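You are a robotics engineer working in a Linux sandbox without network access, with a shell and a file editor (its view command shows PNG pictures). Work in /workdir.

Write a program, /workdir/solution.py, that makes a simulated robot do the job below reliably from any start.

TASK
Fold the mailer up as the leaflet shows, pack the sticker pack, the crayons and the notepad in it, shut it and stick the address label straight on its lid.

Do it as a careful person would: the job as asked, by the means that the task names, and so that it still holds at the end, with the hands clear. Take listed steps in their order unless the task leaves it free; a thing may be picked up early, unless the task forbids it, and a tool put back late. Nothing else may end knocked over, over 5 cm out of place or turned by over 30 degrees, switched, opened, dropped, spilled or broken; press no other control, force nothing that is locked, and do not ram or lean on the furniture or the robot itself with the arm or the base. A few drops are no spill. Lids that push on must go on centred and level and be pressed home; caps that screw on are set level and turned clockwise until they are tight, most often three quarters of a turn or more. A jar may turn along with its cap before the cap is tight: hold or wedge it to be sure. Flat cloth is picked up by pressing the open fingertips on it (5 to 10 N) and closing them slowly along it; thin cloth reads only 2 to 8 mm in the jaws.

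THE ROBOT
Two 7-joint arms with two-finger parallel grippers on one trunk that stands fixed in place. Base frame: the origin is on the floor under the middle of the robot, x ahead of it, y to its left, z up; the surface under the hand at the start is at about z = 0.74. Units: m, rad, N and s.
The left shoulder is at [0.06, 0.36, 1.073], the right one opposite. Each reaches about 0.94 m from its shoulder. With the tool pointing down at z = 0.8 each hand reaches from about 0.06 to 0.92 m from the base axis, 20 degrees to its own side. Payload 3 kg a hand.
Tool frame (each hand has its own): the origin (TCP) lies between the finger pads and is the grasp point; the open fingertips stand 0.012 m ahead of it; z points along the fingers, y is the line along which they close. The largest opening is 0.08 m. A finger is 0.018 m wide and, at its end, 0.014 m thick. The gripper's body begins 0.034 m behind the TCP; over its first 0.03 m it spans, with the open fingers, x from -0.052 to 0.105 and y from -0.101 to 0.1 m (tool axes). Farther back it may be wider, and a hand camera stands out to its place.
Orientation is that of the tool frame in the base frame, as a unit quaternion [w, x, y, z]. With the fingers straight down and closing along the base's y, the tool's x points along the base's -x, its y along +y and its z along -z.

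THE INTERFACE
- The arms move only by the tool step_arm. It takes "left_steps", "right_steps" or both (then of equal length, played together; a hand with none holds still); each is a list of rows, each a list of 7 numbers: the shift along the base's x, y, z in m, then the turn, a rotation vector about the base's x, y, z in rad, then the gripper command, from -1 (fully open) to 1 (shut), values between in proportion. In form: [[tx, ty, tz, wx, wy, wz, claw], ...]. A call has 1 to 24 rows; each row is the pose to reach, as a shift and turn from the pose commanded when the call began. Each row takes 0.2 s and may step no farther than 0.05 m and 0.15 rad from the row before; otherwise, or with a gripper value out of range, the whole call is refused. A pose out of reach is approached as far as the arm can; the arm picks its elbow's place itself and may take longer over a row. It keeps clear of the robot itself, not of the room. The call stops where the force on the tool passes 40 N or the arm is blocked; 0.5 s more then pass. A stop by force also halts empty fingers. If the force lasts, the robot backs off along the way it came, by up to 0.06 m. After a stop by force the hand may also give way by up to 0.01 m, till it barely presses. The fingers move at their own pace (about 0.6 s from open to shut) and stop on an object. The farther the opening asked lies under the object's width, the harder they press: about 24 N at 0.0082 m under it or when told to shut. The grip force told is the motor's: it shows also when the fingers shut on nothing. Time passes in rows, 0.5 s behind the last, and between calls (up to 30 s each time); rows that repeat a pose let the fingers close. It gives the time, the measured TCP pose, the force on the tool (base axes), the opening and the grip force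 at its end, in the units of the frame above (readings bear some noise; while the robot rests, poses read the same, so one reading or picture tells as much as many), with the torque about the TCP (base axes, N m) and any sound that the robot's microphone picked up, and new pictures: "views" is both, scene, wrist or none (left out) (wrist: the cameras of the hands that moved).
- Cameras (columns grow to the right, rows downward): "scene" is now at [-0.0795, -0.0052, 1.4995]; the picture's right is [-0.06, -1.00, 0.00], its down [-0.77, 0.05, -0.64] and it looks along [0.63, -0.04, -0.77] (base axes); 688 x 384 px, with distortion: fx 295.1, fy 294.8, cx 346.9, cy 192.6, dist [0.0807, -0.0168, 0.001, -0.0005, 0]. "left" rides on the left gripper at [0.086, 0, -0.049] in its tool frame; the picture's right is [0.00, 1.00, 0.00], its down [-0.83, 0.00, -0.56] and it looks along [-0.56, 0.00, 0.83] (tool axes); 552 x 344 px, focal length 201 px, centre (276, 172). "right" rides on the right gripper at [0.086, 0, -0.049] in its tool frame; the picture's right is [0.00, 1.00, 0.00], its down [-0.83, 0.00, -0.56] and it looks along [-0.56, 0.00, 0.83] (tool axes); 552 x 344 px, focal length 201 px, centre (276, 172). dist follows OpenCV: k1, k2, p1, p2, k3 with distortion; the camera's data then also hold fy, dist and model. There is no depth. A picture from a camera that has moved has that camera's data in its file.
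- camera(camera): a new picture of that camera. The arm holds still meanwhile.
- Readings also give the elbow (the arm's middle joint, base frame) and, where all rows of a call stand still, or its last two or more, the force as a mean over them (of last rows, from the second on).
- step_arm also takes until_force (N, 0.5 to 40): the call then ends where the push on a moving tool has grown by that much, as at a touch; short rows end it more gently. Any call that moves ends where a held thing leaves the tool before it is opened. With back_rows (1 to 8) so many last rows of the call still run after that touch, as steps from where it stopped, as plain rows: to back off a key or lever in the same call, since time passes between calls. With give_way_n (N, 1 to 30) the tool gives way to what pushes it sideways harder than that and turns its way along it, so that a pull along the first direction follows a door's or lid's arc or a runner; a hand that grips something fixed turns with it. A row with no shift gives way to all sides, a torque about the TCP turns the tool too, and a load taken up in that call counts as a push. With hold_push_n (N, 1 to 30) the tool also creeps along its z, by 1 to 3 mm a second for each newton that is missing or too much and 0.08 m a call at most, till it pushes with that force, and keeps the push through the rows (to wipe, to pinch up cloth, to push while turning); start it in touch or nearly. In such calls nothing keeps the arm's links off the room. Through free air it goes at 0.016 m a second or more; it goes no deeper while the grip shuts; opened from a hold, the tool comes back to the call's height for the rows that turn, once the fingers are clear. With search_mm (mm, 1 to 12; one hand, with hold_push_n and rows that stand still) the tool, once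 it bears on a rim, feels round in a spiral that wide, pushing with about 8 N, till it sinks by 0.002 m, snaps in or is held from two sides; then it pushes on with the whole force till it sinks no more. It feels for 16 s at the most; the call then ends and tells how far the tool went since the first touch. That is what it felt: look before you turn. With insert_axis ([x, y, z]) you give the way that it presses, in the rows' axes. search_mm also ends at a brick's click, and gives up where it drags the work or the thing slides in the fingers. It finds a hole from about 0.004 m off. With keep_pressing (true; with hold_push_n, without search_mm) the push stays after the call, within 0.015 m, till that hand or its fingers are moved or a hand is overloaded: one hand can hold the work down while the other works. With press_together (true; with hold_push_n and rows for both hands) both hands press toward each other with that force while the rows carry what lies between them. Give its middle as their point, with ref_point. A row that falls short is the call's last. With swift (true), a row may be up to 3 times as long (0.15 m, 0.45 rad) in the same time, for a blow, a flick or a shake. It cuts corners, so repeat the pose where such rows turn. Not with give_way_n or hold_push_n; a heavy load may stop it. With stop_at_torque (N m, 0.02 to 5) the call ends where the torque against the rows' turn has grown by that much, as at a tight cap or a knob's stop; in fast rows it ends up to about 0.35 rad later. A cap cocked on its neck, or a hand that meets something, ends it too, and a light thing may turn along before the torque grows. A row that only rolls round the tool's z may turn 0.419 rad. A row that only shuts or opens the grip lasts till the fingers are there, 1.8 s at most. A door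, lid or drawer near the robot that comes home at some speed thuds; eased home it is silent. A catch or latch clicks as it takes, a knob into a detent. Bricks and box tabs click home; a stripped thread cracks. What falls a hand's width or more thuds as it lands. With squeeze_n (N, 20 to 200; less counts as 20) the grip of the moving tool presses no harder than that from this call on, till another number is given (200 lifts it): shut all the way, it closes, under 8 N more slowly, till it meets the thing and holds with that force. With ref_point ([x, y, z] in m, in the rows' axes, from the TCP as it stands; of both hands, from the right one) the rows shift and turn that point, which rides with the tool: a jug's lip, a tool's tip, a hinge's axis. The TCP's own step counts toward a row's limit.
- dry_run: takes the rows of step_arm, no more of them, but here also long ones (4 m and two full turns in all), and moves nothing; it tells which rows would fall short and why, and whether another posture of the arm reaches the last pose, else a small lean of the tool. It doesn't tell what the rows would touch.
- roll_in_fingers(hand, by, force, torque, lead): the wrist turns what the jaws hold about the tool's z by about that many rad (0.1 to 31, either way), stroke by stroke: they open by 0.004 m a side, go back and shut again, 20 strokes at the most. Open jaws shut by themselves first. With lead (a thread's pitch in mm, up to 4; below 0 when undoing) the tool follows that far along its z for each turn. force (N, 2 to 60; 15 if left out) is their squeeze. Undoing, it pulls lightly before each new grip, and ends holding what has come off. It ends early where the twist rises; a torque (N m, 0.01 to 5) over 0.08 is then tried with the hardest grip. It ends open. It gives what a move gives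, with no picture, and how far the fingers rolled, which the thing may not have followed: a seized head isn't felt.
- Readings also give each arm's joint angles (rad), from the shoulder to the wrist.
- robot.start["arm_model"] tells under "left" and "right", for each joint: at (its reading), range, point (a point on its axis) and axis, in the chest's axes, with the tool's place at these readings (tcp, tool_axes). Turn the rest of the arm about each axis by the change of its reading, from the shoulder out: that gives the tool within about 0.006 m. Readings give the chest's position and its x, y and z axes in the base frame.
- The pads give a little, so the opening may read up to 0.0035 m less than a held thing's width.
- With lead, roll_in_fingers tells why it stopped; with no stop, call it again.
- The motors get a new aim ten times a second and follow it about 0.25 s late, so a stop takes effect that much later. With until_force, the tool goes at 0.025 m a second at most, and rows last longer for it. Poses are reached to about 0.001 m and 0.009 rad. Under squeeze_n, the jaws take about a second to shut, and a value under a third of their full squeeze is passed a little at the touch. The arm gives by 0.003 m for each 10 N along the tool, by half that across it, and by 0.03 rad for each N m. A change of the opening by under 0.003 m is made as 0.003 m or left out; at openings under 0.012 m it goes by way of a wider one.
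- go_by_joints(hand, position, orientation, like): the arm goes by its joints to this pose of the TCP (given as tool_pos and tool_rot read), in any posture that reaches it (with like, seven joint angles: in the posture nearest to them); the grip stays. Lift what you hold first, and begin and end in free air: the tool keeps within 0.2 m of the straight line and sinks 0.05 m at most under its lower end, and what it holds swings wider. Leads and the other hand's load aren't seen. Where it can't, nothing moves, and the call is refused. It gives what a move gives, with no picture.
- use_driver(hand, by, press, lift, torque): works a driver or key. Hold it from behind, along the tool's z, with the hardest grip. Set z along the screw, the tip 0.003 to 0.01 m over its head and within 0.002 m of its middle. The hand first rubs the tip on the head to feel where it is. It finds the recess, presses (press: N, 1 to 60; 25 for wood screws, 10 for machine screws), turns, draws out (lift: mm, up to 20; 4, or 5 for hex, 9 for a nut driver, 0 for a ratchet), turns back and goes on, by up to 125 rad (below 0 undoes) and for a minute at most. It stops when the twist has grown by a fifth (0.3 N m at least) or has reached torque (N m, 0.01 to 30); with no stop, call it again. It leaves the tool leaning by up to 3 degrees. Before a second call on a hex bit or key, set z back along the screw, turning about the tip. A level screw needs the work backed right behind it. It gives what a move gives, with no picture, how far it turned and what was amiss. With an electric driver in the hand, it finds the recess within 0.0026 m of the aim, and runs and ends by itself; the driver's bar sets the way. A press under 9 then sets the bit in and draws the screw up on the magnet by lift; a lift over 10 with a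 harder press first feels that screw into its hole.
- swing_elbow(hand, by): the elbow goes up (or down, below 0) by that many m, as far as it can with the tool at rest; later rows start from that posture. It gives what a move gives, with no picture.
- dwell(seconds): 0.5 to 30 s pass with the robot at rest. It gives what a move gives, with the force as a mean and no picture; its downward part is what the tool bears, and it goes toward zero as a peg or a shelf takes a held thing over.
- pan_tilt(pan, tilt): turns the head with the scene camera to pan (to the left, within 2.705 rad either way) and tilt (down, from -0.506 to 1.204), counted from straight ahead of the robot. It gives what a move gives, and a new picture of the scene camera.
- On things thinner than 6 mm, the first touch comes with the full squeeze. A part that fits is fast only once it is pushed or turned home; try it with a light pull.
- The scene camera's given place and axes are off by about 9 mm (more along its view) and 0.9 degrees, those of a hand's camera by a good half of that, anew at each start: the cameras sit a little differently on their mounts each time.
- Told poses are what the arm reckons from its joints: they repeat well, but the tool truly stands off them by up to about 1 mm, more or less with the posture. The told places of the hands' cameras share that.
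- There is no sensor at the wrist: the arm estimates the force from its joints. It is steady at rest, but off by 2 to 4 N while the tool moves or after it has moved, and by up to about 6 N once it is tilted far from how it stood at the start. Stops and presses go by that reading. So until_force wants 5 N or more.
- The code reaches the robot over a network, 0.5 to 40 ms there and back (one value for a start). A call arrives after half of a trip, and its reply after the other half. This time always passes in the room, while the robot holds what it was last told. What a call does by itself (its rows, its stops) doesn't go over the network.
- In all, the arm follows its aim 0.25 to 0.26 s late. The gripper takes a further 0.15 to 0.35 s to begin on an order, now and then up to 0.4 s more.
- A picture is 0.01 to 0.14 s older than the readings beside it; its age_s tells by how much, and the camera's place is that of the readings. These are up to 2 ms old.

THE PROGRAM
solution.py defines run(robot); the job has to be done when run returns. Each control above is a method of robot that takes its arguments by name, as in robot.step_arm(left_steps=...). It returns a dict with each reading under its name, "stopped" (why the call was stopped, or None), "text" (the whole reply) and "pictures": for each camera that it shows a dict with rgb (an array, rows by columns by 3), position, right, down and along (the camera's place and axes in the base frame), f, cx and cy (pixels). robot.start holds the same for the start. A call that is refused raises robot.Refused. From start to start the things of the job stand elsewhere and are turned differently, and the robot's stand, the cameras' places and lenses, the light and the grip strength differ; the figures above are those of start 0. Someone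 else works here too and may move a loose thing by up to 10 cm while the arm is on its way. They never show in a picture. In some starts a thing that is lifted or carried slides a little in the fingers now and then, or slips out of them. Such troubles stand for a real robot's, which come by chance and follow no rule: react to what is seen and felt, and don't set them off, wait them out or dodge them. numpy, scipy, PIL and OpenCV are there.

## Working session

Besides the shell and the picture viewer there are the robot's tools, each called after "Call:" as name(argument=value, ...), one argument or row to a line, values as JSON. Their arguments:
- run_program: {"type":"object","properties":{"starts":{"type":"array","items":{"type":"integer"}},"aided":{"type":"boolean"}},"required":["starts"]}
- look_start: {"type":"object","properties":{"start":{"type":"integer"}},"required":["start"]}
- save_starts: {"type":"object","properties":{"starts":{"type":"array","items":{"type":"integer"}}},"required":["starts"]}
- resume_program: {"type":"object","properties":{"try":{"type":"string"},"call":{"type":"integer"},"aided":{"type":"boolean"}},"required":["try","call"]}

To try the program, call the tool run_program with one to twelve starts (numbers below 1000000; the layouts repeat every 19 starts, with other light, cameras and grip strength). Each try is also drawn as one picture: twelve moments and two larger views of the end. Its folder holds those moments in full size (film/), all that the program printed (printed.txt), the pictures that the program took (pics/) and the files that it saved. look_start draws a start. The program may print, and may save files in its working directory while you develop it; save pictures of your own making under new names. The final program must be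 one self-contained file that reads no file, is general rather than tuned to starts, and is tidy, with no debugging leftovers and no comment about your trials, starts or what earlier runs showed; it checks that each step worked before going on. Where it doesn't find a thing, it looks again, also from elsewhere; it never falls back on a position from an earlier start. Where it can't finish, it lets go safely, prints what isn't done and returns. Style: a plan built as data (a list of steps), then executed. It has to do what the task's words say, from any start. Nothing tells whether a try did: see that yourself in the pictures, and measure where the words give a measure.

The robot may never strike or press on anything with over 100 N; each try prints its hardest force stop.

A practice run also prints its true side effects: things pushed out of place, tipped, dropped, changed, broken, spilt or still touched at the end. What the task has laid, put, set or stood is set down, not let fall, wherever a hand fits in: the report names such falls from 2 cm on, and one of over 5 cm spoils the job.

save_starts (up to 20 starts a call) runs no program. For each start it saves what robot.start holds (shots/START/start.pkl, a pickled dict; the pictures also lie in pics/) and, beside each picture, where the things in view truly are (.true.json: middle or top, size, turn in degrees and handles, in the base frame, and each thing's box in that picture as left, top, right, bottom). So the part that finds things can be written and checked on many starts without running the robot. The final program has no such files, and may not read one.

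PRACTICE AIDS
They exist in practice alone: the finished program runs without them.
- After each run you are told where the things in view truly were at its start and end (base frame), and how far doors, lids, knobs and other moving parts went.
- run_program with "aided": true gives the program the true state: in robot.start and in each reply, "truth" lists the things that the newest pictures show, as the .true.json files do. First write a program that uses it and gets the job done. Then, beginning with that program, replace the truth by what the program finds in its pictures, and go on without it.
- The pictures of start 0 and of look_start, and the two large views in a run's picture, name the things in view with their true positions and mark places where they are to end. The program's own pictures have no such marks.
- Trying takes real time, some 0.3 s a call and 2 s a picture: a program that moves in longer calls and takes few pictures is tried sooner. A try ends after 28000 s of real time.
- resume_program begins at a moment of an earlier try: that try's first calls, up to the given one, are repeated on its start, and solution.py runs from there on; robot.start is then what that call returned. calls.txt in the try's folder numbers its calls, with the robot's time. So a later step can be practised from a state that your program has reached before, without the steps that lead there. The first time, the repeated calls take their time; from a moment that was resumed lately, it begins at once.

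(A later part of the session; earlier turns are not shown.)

```bash
cd /workdir && ls && wc -l src/*.py && cat build.sh && cat harness.py && cat src/a_core.py src/b_model.py
```

```text
__pycache__
build.sh
dev.py
edge_probe.py
harness.py
model.py
offline.py
pics
rr.sh
runs
shots
show.py
solution.py
src
start0
tmp
tools_montage.py
viz.py
vt.py
  250 src/a_core.py
   80 src/b_model.py
  291 src/c_eyes.py
  266 src/d_bench.py
  391 src/e_job.py
   84 src/f_plan.py
 1362 total
#!/bin/bash
# build.sh probe.py : sources + harness + a practice run()
cd /workdir; cat src/a_core.py src/b_model.py $(ls src/c_*.py 2>/dev/null) src/d_*.py harness.py $1 > solution.py; python3 -m py_compile solution.py
"""Practice only: logging, truth instead of vision, offline checks."""
import json,glob,sys
class Counting:
    def __init__(s,robot,log): s._r=robot; s.n=0; s._log=log; s.start=robot.start; s.Refused=robot.Refused
    def __getattr__(s,k):
        f=getattr(s._r,k)
        def g(**a):
            r=f(**a); s.n+=1; s._log(k,a,r); return r
        return g
class Aided:
    quiet=False; joints=(); cams=('scene','left','right'); watch=()
    def begin(s,robot,first=0):
        s.logf=open('log.txt','w'); s.arms.robot=Counting(robot,s.logcall); s.arms.robot.n=first; s.T={}; s.absorb(robot.start)
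    def log(s,*a): print(*a,file=s.logf,flush=True)
    def state(s,r=None):
        old=s.arms.reply; s.arms.reply=r or old
        f=lambda v:','.join(f'{x:.0f}' for x in v); m=s.mailer or Frame([0,0,.74],-90)
        o=' | '.join(f"{h[0]} {f(m.local(s.arms.tip(h)))} F {f(s.arms.force(h)@m.axes)} o{s.arms.opening(h):.0f} e{100*abs(s.arms.reply[h+'_elbow'][1]):.0f}" for h in HANDS)
        s.arms.reply=old; return o
    def logcall(s,k,a,r):
        t=r.get('text',''); extra=[l for l in t.split('\n') if l.strip() and not l.startswith(('time','left_','right_','chest','head pan','stopped','stops so far')) and 'joints allow' not in l and 'icture' not in l]
        if k in('camera','dry_run'): return
        s.emax=max(getattr(s,'emax',0),r['left_elbow'][1])
        if s.joints: s.log('     ',s.arms.robot.n,k,round(r['time'],1),*[f"{np.round(r[h+'_joint angles'],1)} {s.arms.chains[h].swing(np.array(r[h+'_joint angles'])):.0f} y{r[h+'_elbow'][1]:.2f}" for h in s.joints])
        if k=='swing_elbow': return
        if extra or r.get('stopped') or not s.quiet: s.log(s.arms.robot.n,f"t={r['time']:.0f}",s.state(r),(r.get('stopped') or '')[:70],' '.join(extra)[:200])
    def absorb(s,r):
        T=r.get('truth') or []
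        if isinstance(T,dict): T=T.get('things',T)
        s.seen={t['name']:t for t in T}; s.T.update(s.seen)
    def note(s,tag,cams=None):
        seen={}
        for c in cams or s.cams: s.absorb(s.arms.robot.camera(camera=c)); seen.update(s.seen)
        o=[]
        if 'mailer back wall' not in seen and 'mailer' in seen:
            m=seen['mailer']; F=Frame(m['centre'],m['yaw'])
            for n in ('mailer left back ear','mailer right back ear','mailer lid'):
                if n in seen and 'pivot' in seen[n]:
                    p=F.local(seen[n]['pivot']); o.append(f"bw~{np.degrees(np.arctan2(p[2],p[1]-59)):.0f}")
        for n,t in seen.items():
            if 'now' in t and abs(t['now'])>1.4: o.append(f"{''.join(w[0] for w in n.split()[1:]).upper()}={t['now']:.0f}")
            elif (n=='mailer' or n in s.watch) and s.mailer: o.append(f"[{n} {np.round(s.mailer.local(t['centre'])).astype(int)} yaw {wrap(t['yaw']-s.mailer.yaw):.0f} tilt {t['tilt']}]" if 'yaw' in t else f"[{n} {np.round(s.mailer.local(t['centre']))}]")
        s.log(f'  #{s.arms.robot.n} {tag}:',' '.join(o),'|',s.state(),f"emax {getattr(s,'emax',0):.2f}"); s.emax=0
    def locate(s,tag='locate'):
        s.note(tag)
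        m=s.T['mailer']; s.mailer=Frame([*m['centre'][:2],.74],m['yaw'])
        s.bends={n[7:]:t['now'] for n,t in s.T.items() if 'now' in t}
"""Fold a mailer from its flat blank, pack it, shut it and label it."""
from collections import namedtuple
from functools import partial

import cv2
import numpy as np
from scipy.ndimage import distance_transform_edt, map_coordinates
from scipy.optimize import least_squares
from scipy.spatial.transform import Rotation

HANDS = ("left", "right")
OTHER = {"left": "right", "right": "left"}
SIDE = {"left": -1, "right": 1}
UP = np.array([0.0, 0.0, 1.0])
TABLE = 0.74                # m above the floor
FINGERTIP = 12.0            # mm ahead of the TCP
WIDEST = 80.0               # mm between the open pads
GIVE = 0.3                  # mm that an arm yields for each newton
TWIST_FROM = {"left": -250.0, "right": -110.0}   # where each wrist's full turn begins, degrees
ELBOW_ROOM = {"left": 0.44, "right": 0.5}        # m that an elbow may stand out to its side
ELBOW_SWING = 15.0          # degrees that an elbow may swing in toward the other arm

Pose = namedtuple("Pose", "place axes gap")


class Trouble(Exception):
    """A step did not come out as it should."""


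# ---------------------------------------------------------------- geometry

def turn(axis, degrees):
    return cv2.Rodrigues(np.asarray(axis, float) / np.linalg.norm(axis) * np.radians(degrees))[0]


def heading(degrees):
    return np.array([np.cos(np.radians(degrees)), np.sin(np.radians(degrees)), 0.0])


def span(start, end, step):
    return np.linspace(start, end, int(np.ceil(abs(end - start) / step)) + 1)


def wrap(degrees, period=360.0):
    return (degrees + period / 2) % period - period / 2


def angle_between(axes_a, axes_b):
    return np.linalg.norm(Rotation.from_matrix(axes_b @ axes_a.T).as_rotvec())


def attitude(camera, lean=0.0, toward=0.0):
    """Tool axes: fingers down, camera to the given side, then the hand leant over by `lean`."""
    return turn(heading(toward + 90), lean) @ turn(UP, camera) @ np.diag([1.0, -1.0, -1.0])


def tilt_and_twist(hand, axes):
    """Splits tool axes into a lean and a twist that lies in this wrist's range."""
    normal = np.cross(-UP, axes[:, 2])
    size = np.linalg.norm(normal)
    tilt = normal / size * np.arctan2(size, -axes[2, 2]) if size > 1e-9 else np.zeros(3)
    camera = Rotation.from_rotvec(-tilt).apply(axes[:, 0])
    twist = np.degrees(np.arctan2(camera[1], camera[0])) - 180
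    return tilt, (twist - TWIST_FROM[hand]) % 360 + TWIST_FROM[hand]


def between(hand, start, end, share):
    """The pose that share of the way from start to end, never through the wrist's dead angle."""
    (tilt_a, twist_a), (tilt_b, twist_b) = (tilt_and_twist(hand, p.axes) for p in (start, end))
    tilt = Rotation.from_rotvec(tilt_a + (tilt_b - tilt_a) * share).as_matrix()
    return Pose(start.place + (end.place - start.place) * share,
                tilt @ attitude(180 + twist_a + (twist_b - twist_a) * share),
                start.gap + (end.gap - start.gap) * share)


class Frame:
    """Millimetre coordinates on the table. With side -1, X is mirrored: one recipe serves both hands."""

    def __init__(self, origin, yaw, side=1):
        self.origin, self.yaw, self.side = np.array(origin, float), float(yaw), side
        self.axes = turn(UP, yaw) @ np.diag([side, 1.0, 1.0])

    def of(self, hand):
        """The same frame with X running out to that hand's side."""
        return Frame(self.origin, self.yaw, SIDE[hand])

    def moved(self, dx, dy, degrees=0.0):
        """The frame shifted by so many mm along the base's x and y, and turned."""
        return Frame(self.origin + (dx / 1000, dy / 1000, 0), self.yaw + degrees, self.side)

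    def world(self, point):
        return self.origin + np.asarray(point, float) @ self.axes.T / 1000

    def local(self, point):
        return (np.asarray(point, float) - self.origin) @ self.axes * 1000

    def pose(self, at, axes, gap=0.0, point=(0.0, 0.0, FINGERTIP)):
        """The pose that brings `point` of the tool (mm, tool axes) to `at`."""
        place = self.world(np.asarray(at, float) - axes @ np.asarray(point, float))
        return Pose(place, self.axes @ axes @ np.diag([1.0, self.side, 1.0]), float(gap))


def shifted(pose, millimetres):
    return pose._replace(place=pose.place + np.asarray(millimetres) / 1000)


def raised(pose, millimetres):
    return shifted(pose, UP * millimetres)


def drawn_back(pose, millimetres):
    return shifted(pose, -pose.axes[:, 2] * millimetres)


def opened(pose, gap):
    return pose._replace(gap=float(gap))


def leading_corner(axes, direction, gap=0.0):
    """The point of the fingertips (tool axes) that lies farthest in a direction."""
    along = np.asarray(direction, float) @ axes
    soft = np.clip(along[:2] / 0.25, -1, 1)
    return np.array([9.0 * soft[0], (14.0 + gap / 2) * soft[1], FINGERTIP])


# ---------------------------------------------------------------- arms

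class Chain:
    """An arm's joints, for watching its posture."""

    def __init__(self, hand, model, chest):
        self.side = SIDE[hand]
        self.at, self.range, self.axes = (np.array(model[key]) for key in ("at", "range", "axis"))
        self.points = np.array([*model["point"], model["tcp"]]) + chest
        self.tool = Rotation.from_matrix(np.transpose(model["tool_axes"])).as_matrix()

    def links(self, joints):
        """A point on each joint's axis and the TCP, the joints' axes, and the tool's axes."""
        points, axes, tool = self.points.copy(), self.axes.copy(), self.tool
        for k, change in enumerate(joints - self.at):
            rotation = turn(axes[k], np.degrees(change))
            points[k:], axes[k:] = (points[k:] - points[k]) @ rotation.T + points[k], axes[k:] @ rotation.T
            tool = rotation @ tool
        return points, axes, tool

    def swing(self, joints):
        """How many degrees the elbow stands outward of its highest place."""
        shoulder, elbow, wrist = self.links(joints)[0][[1, 3, 5]]
        outward = np.cross(wrist - shoulder, UP)
        upward = np.cross(outward, wrist - shoulder) / np.linalg.norm(wrist - shoulder)
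        return np.degrees(np.arctan2(self.side * (elbow - shoulder) @ outward, (elbow - shoulder) @ upward))


class Arms:
    """Moves the hands through lists of poses and keeps the latest readings."""

    def __init__(self, robot):
        self.robot, self.reply = robot, robot.start
        self.aim = {hand: self.measured(hand) for hand in HANDS}
        self.chains = {hand: Chain(hand, robot.start["arm_model"][hand], robot.start["chest position"])
                       for hand in HANDS}

    def measured(self, hand):
        axes = Rotation.from_quat(np.roll(self.reply[hand + "_tool_rot"], -1)).as_matrix()
        return Pose(np.array(self.reply[hand + "_tool_pos"]), axes, min(self.opening(hand), WIDEST))

    def opening(self, hand):
        return max(0.0, 1000 * self.reply[hand + "_opening"])

    def force(self, hand):
        return np.array(self.reply[hand + "_wrist_force"])

    def tip(self, hand):
        pose = self.measured(hand)
        return pose.place + pose.axes[:, 2] * FINGERTIP / 1000

    def wound_up(self, hand):
        """Whether the upper arm or the forearm is rolled far from its rest."""
        return np.abs(np.array(self.reply[hand + "_joint angles"])[[2, 4]]).max() > 0.35

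    def take_measured(self, hand):
        self.aim[hand] = opened(self.measured(hand), self.aim[hand].gap)

    def _rows(self, routes, pace, swing):
        rows = {hand: [self.aim[hand]] for hand in routes}
        for leg in range(max(map(len, routes.values()))):
            ends = {hand: (rows[hand][-1], route[min(leg, len(route) - 1)]) for hand, route in routes.items()}
            count = 1
            for hand, (start, end) in ends.items():
                samples = [between(hand, start, end, share).axes for share in np.linspace(0, 1, 9)]
                angle = 8 * max(angle_between(a, b) for a, b in zip(samples, samples[1:]))
                length = 1000 * np.linalg.norm(end.place - start.place)
                count = max(count, int(np.ceil(max(length / pace, angle / swing) - 1e-6)))
            for hand, (start, end) in ends.items():
                rows[hand] += [between(hand, start, end, (k + 1) / count) for k in range(count)]
        return {hand: poses[1:] for hand, poses in rows.items()}

    def move(self, routes, pace=40.0, swing=0.13, rest=0, may_stop=False, **options):
        """Plays each hand's list of poses, at most `pace` mm a row. Tells whether it ran to the end."""
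        rows = self._rows(routes, pace, swing)
        rows = {hand: poses + poses[-1:] * rest for hand, poses in rows.items()}
        while any(rows.values()):
            count = min(self._rows_in_call(hand, poses) for hand, poses in rows.items())
            part = {hand: poses[:count] for hand, poses in rows.items()}
            rows = {hand: poses[count:] for hand, poses in rows.items()}
            steps = {hand + "_steps": [self._step(hand, pose) for pose in poses] for hand, poses in part.items()}
            self.reply = self.robot.step_arm(**steps, **options)
            self.aim.update({hand: poses[-1] for hand, poses in part.items()})
            short = any(np.linalg.norm(self.measured(hand).place - self.aim[hand].place) > 0.02 for hand in part)
            if self.reply["stopped"] or short:
                for hand in HANDS:
                    self.take_measured(hand)
                if may_stop:
                    return False
                raise Trouble("a move was stopped: " + (self.reply["stopped"] or "it fell short"))
            for hand in part:
                strayed = self.chains[hand].swing(np.array(self.reply[hand + "_joint angles"])) < -ELBOW_SWING
                if strayed or abs(self.reply[hand + "_elbow"][1]) > ELBOW_ROOM[hand]:
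                    self.reply = self.robot.swing_elbow(hand=hand, by=0.1)
        return True

    def _rows_in_call(self, hand, poses):
        """An elbow wanders as the hand turns, so a call ends once the hand has turned some way."""
        turned = [angle_between(self.aim[hand].axes, pose.axes) for pose in poses[:24]]
        return next((k for k, angle in enumerate(turned) if angle > max(0.45, turned[0])), len(turned))

    def _step(self, hand, pose):
        aim = self.aim[hand]
        rotation = Rotation.from_matrix(pose.axes @ aim.axes.T).as_rotvec()
        return [float(v) for v in (*(pose.place - aim.place), *rotation, np.clip(1 - 2 * pose.gap / WIDEST, -1, 1))]

    def go(self, hand, *poses, **options):
        return self.move({hand: list(poses)}, **options)

    def grip(self, hand, gap, **options):
        """Opens or shuts the fingers where they stand and gives the opening that they reach."""
        self.go(hand, opened(self.aim[hand], gap), rest=2, **options)
        return self.opening(hand)

    def take_posture(self, hand, joints, pose=None):
        """Goes by the joints to a pose, by default the present one, in the posture nearest to `joints`."""
        aim = self.aim[hand] = opened(pose or self.aim[hand], self.aim[hand].gap)
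        orientation = np.roll(Rotation.from_matrix(aim.axes).as_quat(), 1)
        self.reply = self.robot.go_by_joints(hand=hand, position=aim.place.tolist(),
                                             orientation=orientation.tolist(), like=list(joints))

    def wait(self, seconds):
        while seconds > 0:
            self.reply = self.robot.dwell(seconds=float(np.clip(seconds, 0.5, 30)))
            seconds -= 30


# ---------------------------------------------------------------- the blank

CARD = 3.0
Rim = namedtuple("Rim", "numbers points outward")


class Panel:
    """A convex piece of the blank. It hangs on its parent by a crease through `pivot` and points `outward`."""

    def __init__(self, parent, pivot, outward, outline):
        self.parent, self.pivot, self.outward = parent, np.array(pivot, float), outward
        self.outline = cv2.convexHull(np.float32(outline))[:, 0].astype(float)
        self.sides = np.roll(self.outline, -1, axis=0) - self.outline
        normals = self.sides[:, ::-1] * (1, -1) / np.linalg.norm(self.sides, axis=1, keepdims=True)
        self.bounds = normals, (normals * self.outline).sum(1)


def _flap(parent, pivot, outward, half_outline):
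    """A flap that is symmetric about its middle; the outline is given as (along the crease, outward)."""
    across, out = heading(outward - 90)[:2], heading(outward)[:2]
    return Panel(parent, pivot, outward, [pivot + s * a * across + b * out for a, b in half_outline for s in (1, -1)])


def _blank():
    """The panels in the blank's frame: X to the right, Y toward the lid, origin in the middle of the base."""
    panels = {
        "base": _flap(None, (0, 59.0), -90, [(98.3, 0), (98.3, 118)]),
        "front wall": _flap("base", (0, -59.0), -90, [(94.8, 0), (94.8, 58)]),
        "back wall": _flap("base", (0, 59.0), 90, [(94.8, 0), (94.8, 58.1)]),
        "lid": _flap("back wall", (0, 117.1), 90, [(88, 0), (88, 114.6)]),
        "tuck flap": _flap("lid", (0, 231.7), 90, [(83, 0), (83, 33), (77.5, 43.5), (70, 49), (61, 51.3)]),
    }
    ear = np.array([(94.8, 61.7), (146, 61.7), (150, 66), (150, 99), (125.5, 112.7), (94.8, 115)])
    wing = np.array([(87, 117.5), (94, 119), (105.5, 126), (117.5, 137.5), (128.5, 153), (136, 167.5), (136, 207.5), (87, 225)])
    for hand, s in SIDE.items():
        out = 90 - 90 * s
        panels.update({
            hand + " front ear": Panel("front wall", (94.8 * s, -88), out, ear * (s, -1)),
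            hand + " back ear": Panel("back wall", (94.8 * s, 88), out, ear * (s, 1)),
            hand + " lid wing": Panel("lid", (87.0 * s, 170), out, wing * (s, 1)),
            hand + " outer wall": _flap("base", (98.3 * s, 0), out, [(60, 0), (60, 58.1)]),
            hand + " wall top": _flap(hand + " outer wall", (156.4 * s, 0), out, [(56, 0), (56, 6.7)]),
            hand + " inner wall": _flap(hand + " wall top", (163.1 * s, 0), out, [(56, 0), (53.2, 55.6)]),
        })
    return panels


def _rim():
    """Points every few mm along the sides of all panels."""
    rows = [(number, corner + side * (k + 0.5) / count, normal)
            for number, panel in enumerate(PANELS.values())
            for corner, side, normal in zip(panel.outline, panel.sides, panel.bounds[0])
            for count in [int(np.linalg.norm(side) / 7)] for k in range(count)]
    return Rim(*map(np.array, zip(*rows)))


PANELS = _blank()
RIM = _rim()
SPOTS = RIM.numbers[::4], np.column_stack([RIM.points - 5 * RIM.outward, np.full(len(RIM.points), CARD / 2)])[::4]


def lineage(name):
    """A panel and all those that it hangs on."""
    return [name] + lineage(PANELS[name].parent) if name else []


def fold(angles):
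    """For each panel the rotation and shift that take its flat coordinates to the folded ones.

    The base's own angle is how far the mailer has rocked back over its rear crease.
    """
    placed = {}
    for name, panel in PANELS.items():
        pivot = np.array([*panel.pivot, CARD / 2])
        own = turn(heading(panel.outward - 90), angles.get(name, 0.0))
        axes, shift = placed.get(panel.parent, (np.eye(3), np.zeros(3)))
        placed[name] = (axes @ own, shift + axes @ (pivot - own @ pivot))
    return placed
```

```bash
cd /workdir && cat src/c_eyes.py
```

```text
# ---------------------------------------------------------------- seeing

WOOD = np.array([200.0, 177.0, 128.0])      # the table top in white light
LABEL = np.array([60.0, 85.0])
Item = namedtuple("Item", "size colour")
ITEMS = {
    "sticker pack": Item((50, 100, 17), lambda r, g, b: (b < 0.56 * g) & (r > 0.95 * g) & (r < 1.3 * g)),
    "crayons": Item((46, 98, 18), lambda r, g, b: (r < 0.86 * g - 4) & (b > r) & (b < 1.1 * g)),
    "notepad": Item((50, 76, 16), lambda r, g, b: (b > 1.14 * g + 4) & (b > 1.05 * r) & (r > g + 2)),
}
LOW, OVER_TRAY, OVER_FEEDER = range(3)
MOUNT_SPREAD = np.array([5.0, 5.0, 10.0, 0.5, 0.5, 0.5])     # mm and degrees that a camera may sit off


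class View:
    """A white-balanced picture and its camera. `mount` corrects the camera's told place and axes."""

    def __init__(self, camera, picture, mount):
        self.camera = camera
        self.told_place = np.array(picture["position"], float)
        self.told_axes = Rotation.from_matrix(np.transpose([picture[k] for k in ("right", "down", "along")])).as_matrix()
        self.focal = np.array([picture["f"], picture.get("fy", picture["f"])])
        self.centre = np.array([picture["cx"], picture["cy"]])
        self.lens = np.array(picture.get("dist", np.zeros(5)), float)
        self.remount(mount)
        rgb = np.asarray(picture["rgb"], np.float32)
        self.size = np.array(rgb.shape[1::-1])
        colours = cv2.blur(rgb, (5, 5))[::3, ::3].reshape(-1, 3)
        yellowness = colours[:, 1] - colours[:, 2]
        self.rgb = rgb * (WOOD / np.median(colours[yellowness >= np.percentile(yellowness, 88)], axis=0)).astype(np.float32)
        self.red, self.green, self.blue = cv2.split(cv2.GaussianBlur(self.rgb, (0, 0), 0.8))
        self.light = (self.red + self.green + self.blue) / 3 + 10
        self.magenta = 0.68 * self.red + 0.32 * self.blue - self.green      # zero on wood and on all greys
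        self.pink = np.float32((self.magenta > 0.075 * self.light) & (self.red > self.blue * 0.92)
                               & (0.35 * self.red + 0.65 * self.blue - self.green > 0.035 * self.light))
        self.wood = np.float32((self.blue < 0.86 * self.green) & (self.blue > 0.45 * self.green)
                               & (self.red > self.green) & (self.light > 55)) * (1 - self.pink)

    def remount(self, mount):
        self.place = self.told_place + self.told_axes @ mount[:3] / 1000
        self.axes = self.told_axes @ cv2.Rodrigues(np.radians(mount[3:]))[0]

    def _distort(self, flat):
        k1, k2, p1, p2, k3 = self.lens
        x, y = flat[..., 0], flat[..., 1]
        r = np.minimum(x * x + y * y, 2.5)
        bulge = 1 + r * (k1 + r * (k2 + r * k3))
        return np.stack([x * bulge + 2 * p1 * x * y + p2 * (r + 2 * x * x), y * bulge + 2 * p2 * x * y + p1 * (r + 2 * y * y)], -1)

    def project(self, points):
        seen = (points - self.place) @ self.axes
        return self.centre + self.focal * self._distort(seen[..., :2] / np.maximum(seen[..., 2:], 1e-4))

    def rays(self, pixels):
        flat = goal = (pixels - self.centre) / self.focal
        for _ in range(6 if self.lens.any() else 0):
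            flat = flat + goal - self._distort(flat)
        return np.concatenate([flat, np.ones_like(flat[..., :1])], -1) @ self.axes.T

    def at_height(self, pixels, z):
        rays = self.rays(np.asarray(pixels, float))
        return self.place + rays * (z - self.place[2]) / np.minimum(rays[..., 2:], -1e-3)

    def shows(self, pixels, margin=0):
        return ((pixels >= margin) & (pixels <= self.size - 1 - margin)).all(-1)

    @staticmethod
    def sample(image, pixels):
        return map_coordinates(image, [pixels[..., 1], pixels[..., 0]], order=1, prefilter=False)


def panels_met(view, frame, placed, pixels):
    """For each pixel, the number of the nearest panel that its ray meets, or -1."""
    eye, rays = frame.local(view.place), view.rays(pixels) @ frame.axes
    nearest, met = np.full(len(rays), np.inf), np.full(len(rays), -1)
    for number, (name, (axes, shift)) in enumerate(placed.items()):
        start, along = (eye - shift) @ axes, rays @ axes
        way = (CARD * (start[2] > CARD / 2) - start[2]) / (along[:, 2] + 1e-12)
        normals, limits = PANELS[name].bounds
        inside = ((start[:2] + way[:, None] * along[:, :2]) @ normals.T <= limits).all(1) & (way > 0) & (way < nearest)
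        nearest[inside], met[inside] = way[inside], number
    return met


def place_points(frame, placed, numbers, points):
    """Where points of the flat blank lie in the room, each on the panel with its number."""
    axes, shifts = (np.array(part) for part in zip(*placed.values()))
    return frame.world(np.einsum("nij,nj->ni", axes[numbers], points) + shifts[numbers])


class Outline:
    """The points of the mailer's rim that stand against the background in a view, and where the view has them."""

    def __init__(self, view, frame, bends, reach):
        self.view, placed = view, fold(bends)
        eye = frame.local(view.place)
        faces = np.array([CARD * ((eye - shift) @ axes[:, 2] > CARD / 2) for axes, shift in placed.values()])
        numbers, points = RIM.numbers, np.column_stack([RIM.points, faces[RIM.numbers]])
        pixels, ahead, beyond = (view.project(place_points(frame, placed, numbers, points + np.pad(step, ((0, 0), (0, 1)))))
                                 for step in (0 * RIM.outward, RIM.outward[:, ::-1] * (1, -1), RIM.outward))
        normals = (ahead - pixels)[:, ::-1] * (1, -1)
        normals /= np.linalg.norm(normals, axis=1, keepdims=True) + 1e-9
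        normals *= np.sign(((beyond - pixels) * normals).sum(1, keepdims=True))
        keep = view.shows(pixels, reach + 3)
        keep &= view.sample(view.pink + view.wood, pixels - 3 * normals) > 0.5        # else something hides it
        for offset, on_card in ((-2.0, True), (1.5, False), (4.0, False)):
            keep &= (panels_met(view, frame, placed, pixels + offset * normals) >= 0) == on_card
        self.numbers, self.points, self.normals = numbers[keep], points[keep], normals[keep]
        self.offsets = self._edge_offsets(pixels[keep], reach)
        self.found = np.isfinite(self.offsets)
        self.goals = pixels[keep] + np.nan_to_num(self.offsets)[:, None] * self.normals

    def _edge_offsets(self, pixels, reach):
        """How far along its normal each point finds the end of the pink; nan where it finds none."""
        view, steps = self.view, np.arange(-reach, reach + 0.1, 0.5)
        def along(image, offset):
            return view.sample(image, pixels[:, None] + (steps + offset)[None, :, None] * self.normals[:, None])
        drop = along(view.magenta, -1) - along(view.magenta, 1)
        edge = (along(view.pink, -2) > 0.5) & (along(view.pink, 2.5) < 0.5) & (drop > 3)
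        best = np.clip(np.argmax(drop * edge / (1 + (steps / reach) ** 2), axis=1), 1, len(steps) - 2)
        before, peak, after = (drop[np.arange(len(pixels)), best + k] for k in (-1, 0, 1))
        offsets = steps[best] + 0.25 * np.clip((after - before) / np.maximum(2 * peak - before - after, 1e-3), -2, 2)
        return np.where(edge.any(1), offsets, np.nan)

    def misses(self, frame, placed):
        pixels = self.view.project(place_points(frame, placed, self.numbers, self.points))
        return ((pixels - self.goals) * self.normals).sum(1)[self.found]


def fit_mailer(views, frame, bends, free=(), mounts=None, reaches=(10, 6, 3, 2)):
    """Fits the mailer's place, the `free` bends and, if given, the cameras' `mounts` to its outline in the views.

    Gives the frame, the bends and the share of the outline that then lies where it should.
    """
    cameras = sorted(mounts or ())
    def state(values):
        for k, camera in enumerate(cameras):
            mounts[camera] = values[3 + len(free):][6 * k:6 * k + 6] * MOUNT_SPREAD
        for view in views if cameras else ():
            view.remount(mounts[view.camera])
        return frame.moved(*values[:3]), {**bends, **{n: bends.get(n, 0) + v for n, v in zip(free, values[3:])}}
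    def misses(values):
        moved, bent = state(values)
        placed = fold(bent)
        return np.concatenate([*(outline.misses(moved, placed) for outline in outlines), values * stiffness])
    stiffness = np.array([0.01] * 3 + [0.1] * len(free) + [1.0] * 6 * len(cameras))
    values = np.zeros(len(stiffness))
    for reach in reaches:
        outlines = [Outline(view, *state(values), reach) for view in views]
        miss = misses(values)
        slopes = np.transpose([(misses(values + 0.01 * unit) - miss) / 0.01 for unit in np.eye(len(values))])
        step = np.zeros(len(values))
        for _ in range(6):
            weights = 1 / (1 + ((miss + slopes @ step) / (0.25 * reach)) ** 2)
            weights[-len(values):] = 1
            step = -np.linalg.solve(slopes.T * weights @ slopes, slopes.T * weights @ miss)
        values = values + step
    hits = np.sum(np.abs(misses(values)[:-len(values)]) < 1.2)
    return (*state(values), hits / max(60, sum(len(outline.found) for outline in outlines)))


def search_mailer(views, near, bends, shift, angle):
    """The frame, up to `shift` mm and `angle` degrees from `near`, at which most of the mailer falls on pink."""
    points = place_points(Frame((0, 0, 0), 0), fold(bends), *SPOTS)
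    for shifts, angles in ((span(-shift, shift, 20), span(-angle, angle, 10)), (span(-18, 18, 6), span(-9, 9, 3))):
        offsets = np.array([(dx, dy, 0) for dx in shifts for dy in shifts])
        scores = np.zeros((len(angles), len(offsets)))
        for k, degrees in enumerate(angles):
            spots = near.moved(0, 0, degrees).world(1000 * points) + offsets[:, None] / 1000
            for view in views:
                pixels = view.project(spots)
                scores[k] += np.where(view.shows(pixels), view.sample(view.pink, pixels), 0.6).sum(1)
        k, j = np.unravel_index(scores.argmax(), scores.shape)
        near = near.moved(*offsets[j, :2], angles[k])
    return near


def gauge_bend(views, frame, bends, name, angles):
    """Of the angles for one crease, that at which the panels best match the shades of the views."""
    placings = [fold({**bends, name: angle}) for angle in angles]
    carried = np.flatnonzero([name in lineage(panel) for panel in PANELS])
    rim = np.isin(RIM.numbers, carried)
    costs = np.zeros(len(angles))
    for view in views:
        swept = view.project(np.vstack([place_points(frame, placed, RIM.numbers[rim], np.pad(RIM.points[rim], ((0, 0), (0, 1))))
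                                        for placed in placings]))
        low, high = np.clip([swept.min(0) - 4, swept.max(0) + 4], 0, view.size - 1)
        stride = max(1.0, np.sqrt(np.prod(high - low) / 2500))
        pixels = np.mgrid[low[0]:high[0]:stride, low[1]:high[1]:stride].reshape(2, -1).T
        pink, shade = view.sample(view.pink, pixels) > 0.5, np.log(view.sample(view.light, pixels))
        for k, placed in enumerate(placings):
            met = panels_met(view, frame, placed, pixels)
            on = pink & (met >= 0)
            means = np.bincount(met[on], shade[on], len(PANELS)) / np.maximum(np.bincount(met[on], minlength=len(PANELS)), 1)
            costs[k] += np.sum(pink != (met >= 0)) + np.minimum(((shade[on] - means[met[on]]) / 0.4) ** 2, 1).sum()
    return angles[costs.argmin()]


def stray_share(views, frame, bends):
    """The share of the mailer's visible spots at which the views show bare table."""
    spots = place_points(frame, fold(bends), *SPOTS)
    bare, card = (sum(view.sample(getattr(view, mask), view.project(spots)).sum() for view in views) for mask in ("wood", "pink"))
    return bare / max(bare + card, 1)


def find_table_edge(views, y):
    """The x of the table's front edge near that y, where its bright top ends."""
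    xs, ys = np.arange(0.15, 0.55, 0.001), np.linspace(y - 0.3, y + 0.3, 121)
    found = []
    for view in views:
        pixels = view.project(np.stack(np.broadcast_arrays(xs[:, None], ys, TABLE), -1))
        green = view.sample(view.green, pixels)
        usable = view.shows(pixels, 2) & (view.sample(cv2.dilate(view.pink, np.ones((7, 7))), pixels) == 0)
        both = usable[6:] & usable[:-6] & (view.sample(view.wood, pixels)[6:] > 0)
        rise = np.sum((green[6:] - green[:-6]) * both, 1) / np.maximum(both.sum(1), 30)
        if rise.max() > 25:
            near = (np.abs(np.arange(len(rise)) - rise.argmax()) < 5) & (rise > rise.max() / 2)
            found.append(np.average(xs[3:-3][near], weights=rise[near]))
    agreed = [x for x in found if abs(x - np.median(found)) < 0.006]
    return np.mean(agreed) if len(agreed) > len(views) / 2 else None


def item_pixels(view, item):
    """The largest patch of an item's colour."""
    mask = np.uint8(item.colour(view.red, view.green, view.blue) & (view.light > 22))
    count, patches = cv2.connectedComponents(cv2.dilate(mask, np.ones((3, 3))))
    sizes = np.bincount(patches[mask > 0], minlength=count)
    return np.argwhere((patches == sizes.argmax()) & (mask > 0))[:, ::-1]


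def find_item(view, item, floor, tolerance):
    """The frame of the top of a boxed item that lies at the height `floor`, with Y along it; None if it isn't seen."""
    pixels = item_pixels(view, item)
    if len(pixels) < 40:
        return None
    directions = np.array([heading(a)[:2] for a in range(0, 360, 15)]).T
    extents = (pixels @ directions).max(0)
    corners = np.array([(x, y, z) for x in (-0.5, 0.5) for y in (-0.5, 0.5) for z in (-1, 0)]) * item.size
    middle = Frame(view.at_height(pixels.mean(0), floor + item.size[2] / 1000), 0)
    def misses(values):
        miss = (view.project(middle.moved(*values).world(corners)) @ directions).max(0) - extents
        return miss - np.clip(np.median(miss), -1, 2)       # blur thins or thickens a patch all round
    best = min((least_squares(misses, (0, 0, yaw), loss="soft_l1", max_nfev=20) for yaw in (-60, 0, 60)), key=lambda fit: fit.cost)
    millimetres = np.abs(best.fun).mean() * 1000 * np.linalg.norm(middle.origin - view.place) / view.focal[0]
    return middle.moved(*best.x) if millimetres < tolerance else None


def find_label(view, plane, reach):
    """The frame of the label within `reach` mm of the origin of the level frame `plane`, or None.

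    Its Y runs along the label, away from the robot.
    """
    steps = np.arange(-reach, reach + 1.0)
    pixels = view.project(plane.world(np.stack(np.broadcast_arrays(steps, steps[:, None], 0.0), -1)))
    whiteness = view.sample(np.minimum(view.green, 4 * view.blue - 3 * view.green), pixels)
    white = cv2.morphologyEx(np.uint8(whiteness > 135), cv2.MORPH_CLOSE, np.ones((5, 5)))
    cv2.drawContours(white, cv2.findContours(white, cv2.RETR_EXTERNAL, cv2.CHAIN_APPROX_SIMPLE)[0], -1, 1, cv2.FILLED)
    solid = cv2.morphologyEx(white, cv2.MORPH_OPEN, cv2.getStructuringElement(cv2.MORPH_ELLIPSE, (25, 25)))
    for contour in cv2.findContours(solid, cv2.RETR_EXTERNAL, cv2.CHAIN_APPROX_NONE)[0]:
        middle, size, angle = cv2.minAreaRect(contour)
        if np.abs(np.sort(size) - LABEL).max() < 8 and cv2.contourArea(contour) > 0.85 * np.prod(size):
            outline = contour[:, 0] - float(reach)
            def misses(values):
                return (np.abs((outline - values[:2]) @ turn(UP, values[2])[:2, :2]) - values[3:] / 2).max(1)
            guess = (middle[0] - reach, middle[1] - reach, angle + 90 * (size[0] > size[1]), *LABEL)
            x, y, yaw = least_squares(misses, guess, loss="cauchy", f_scale=0.7).x[:3]
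            return Frame(plane.world((x, y, 0)), wrap(plane.yaw + yaw + 90, 180) - 90)
    return None


class Room:
    """How far each place on the table is from the things that stand on it."""
    CELL = 0.004
    CORNER = np.array([0.15, -0.8])

    def __init__(self, views, edge, tray, label):
        cells = self.CORNER + self.CELL * np.stack(np.mgrid[:230, :400], -1)
        points = np.concatenate([cells, np.full_like(cells[..., :1], TABLE)], -1)
        bare = np.any([view.sample(view.wood + view.pink, view.project(points)) > 0.5 for view in views], axis=0)
        bare = cv2.morphologyEx(np.uint8(bare | (cells[..., 0] < edge + 0.015)), cv2.MORPH_CLOSE, np.ones((3, 3)))
        bare = cv2.morphologyEx(bare, cv2.MORPH_OPEN, np.ones((7, 7))) > 0
        from_tray, from_label = (np.linalg.norm(cells - place[:2], axis=-1) for place in (tray, label))
        frees = np.logical_or.accumulate([bare & (from_tray > 0.075) & (from_label > 0.055), from_tray < 0.175, from_label < 0.14])
        self.gaps = [1000 * self.CELL * (distance_transform_edt(free) - distance_transform_edt(~free)) for free in frees]

    def gap(self, points, level):
        """Millimetres from each point (x, y) to the nearest thing that reaches up to that level."""
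        cells = np.moveaxis((points - self.CORNER) / self.CELL, -1, 0)
        return map_coordinates(self.gaps[level], cells, order=0, mode="nearest")
```

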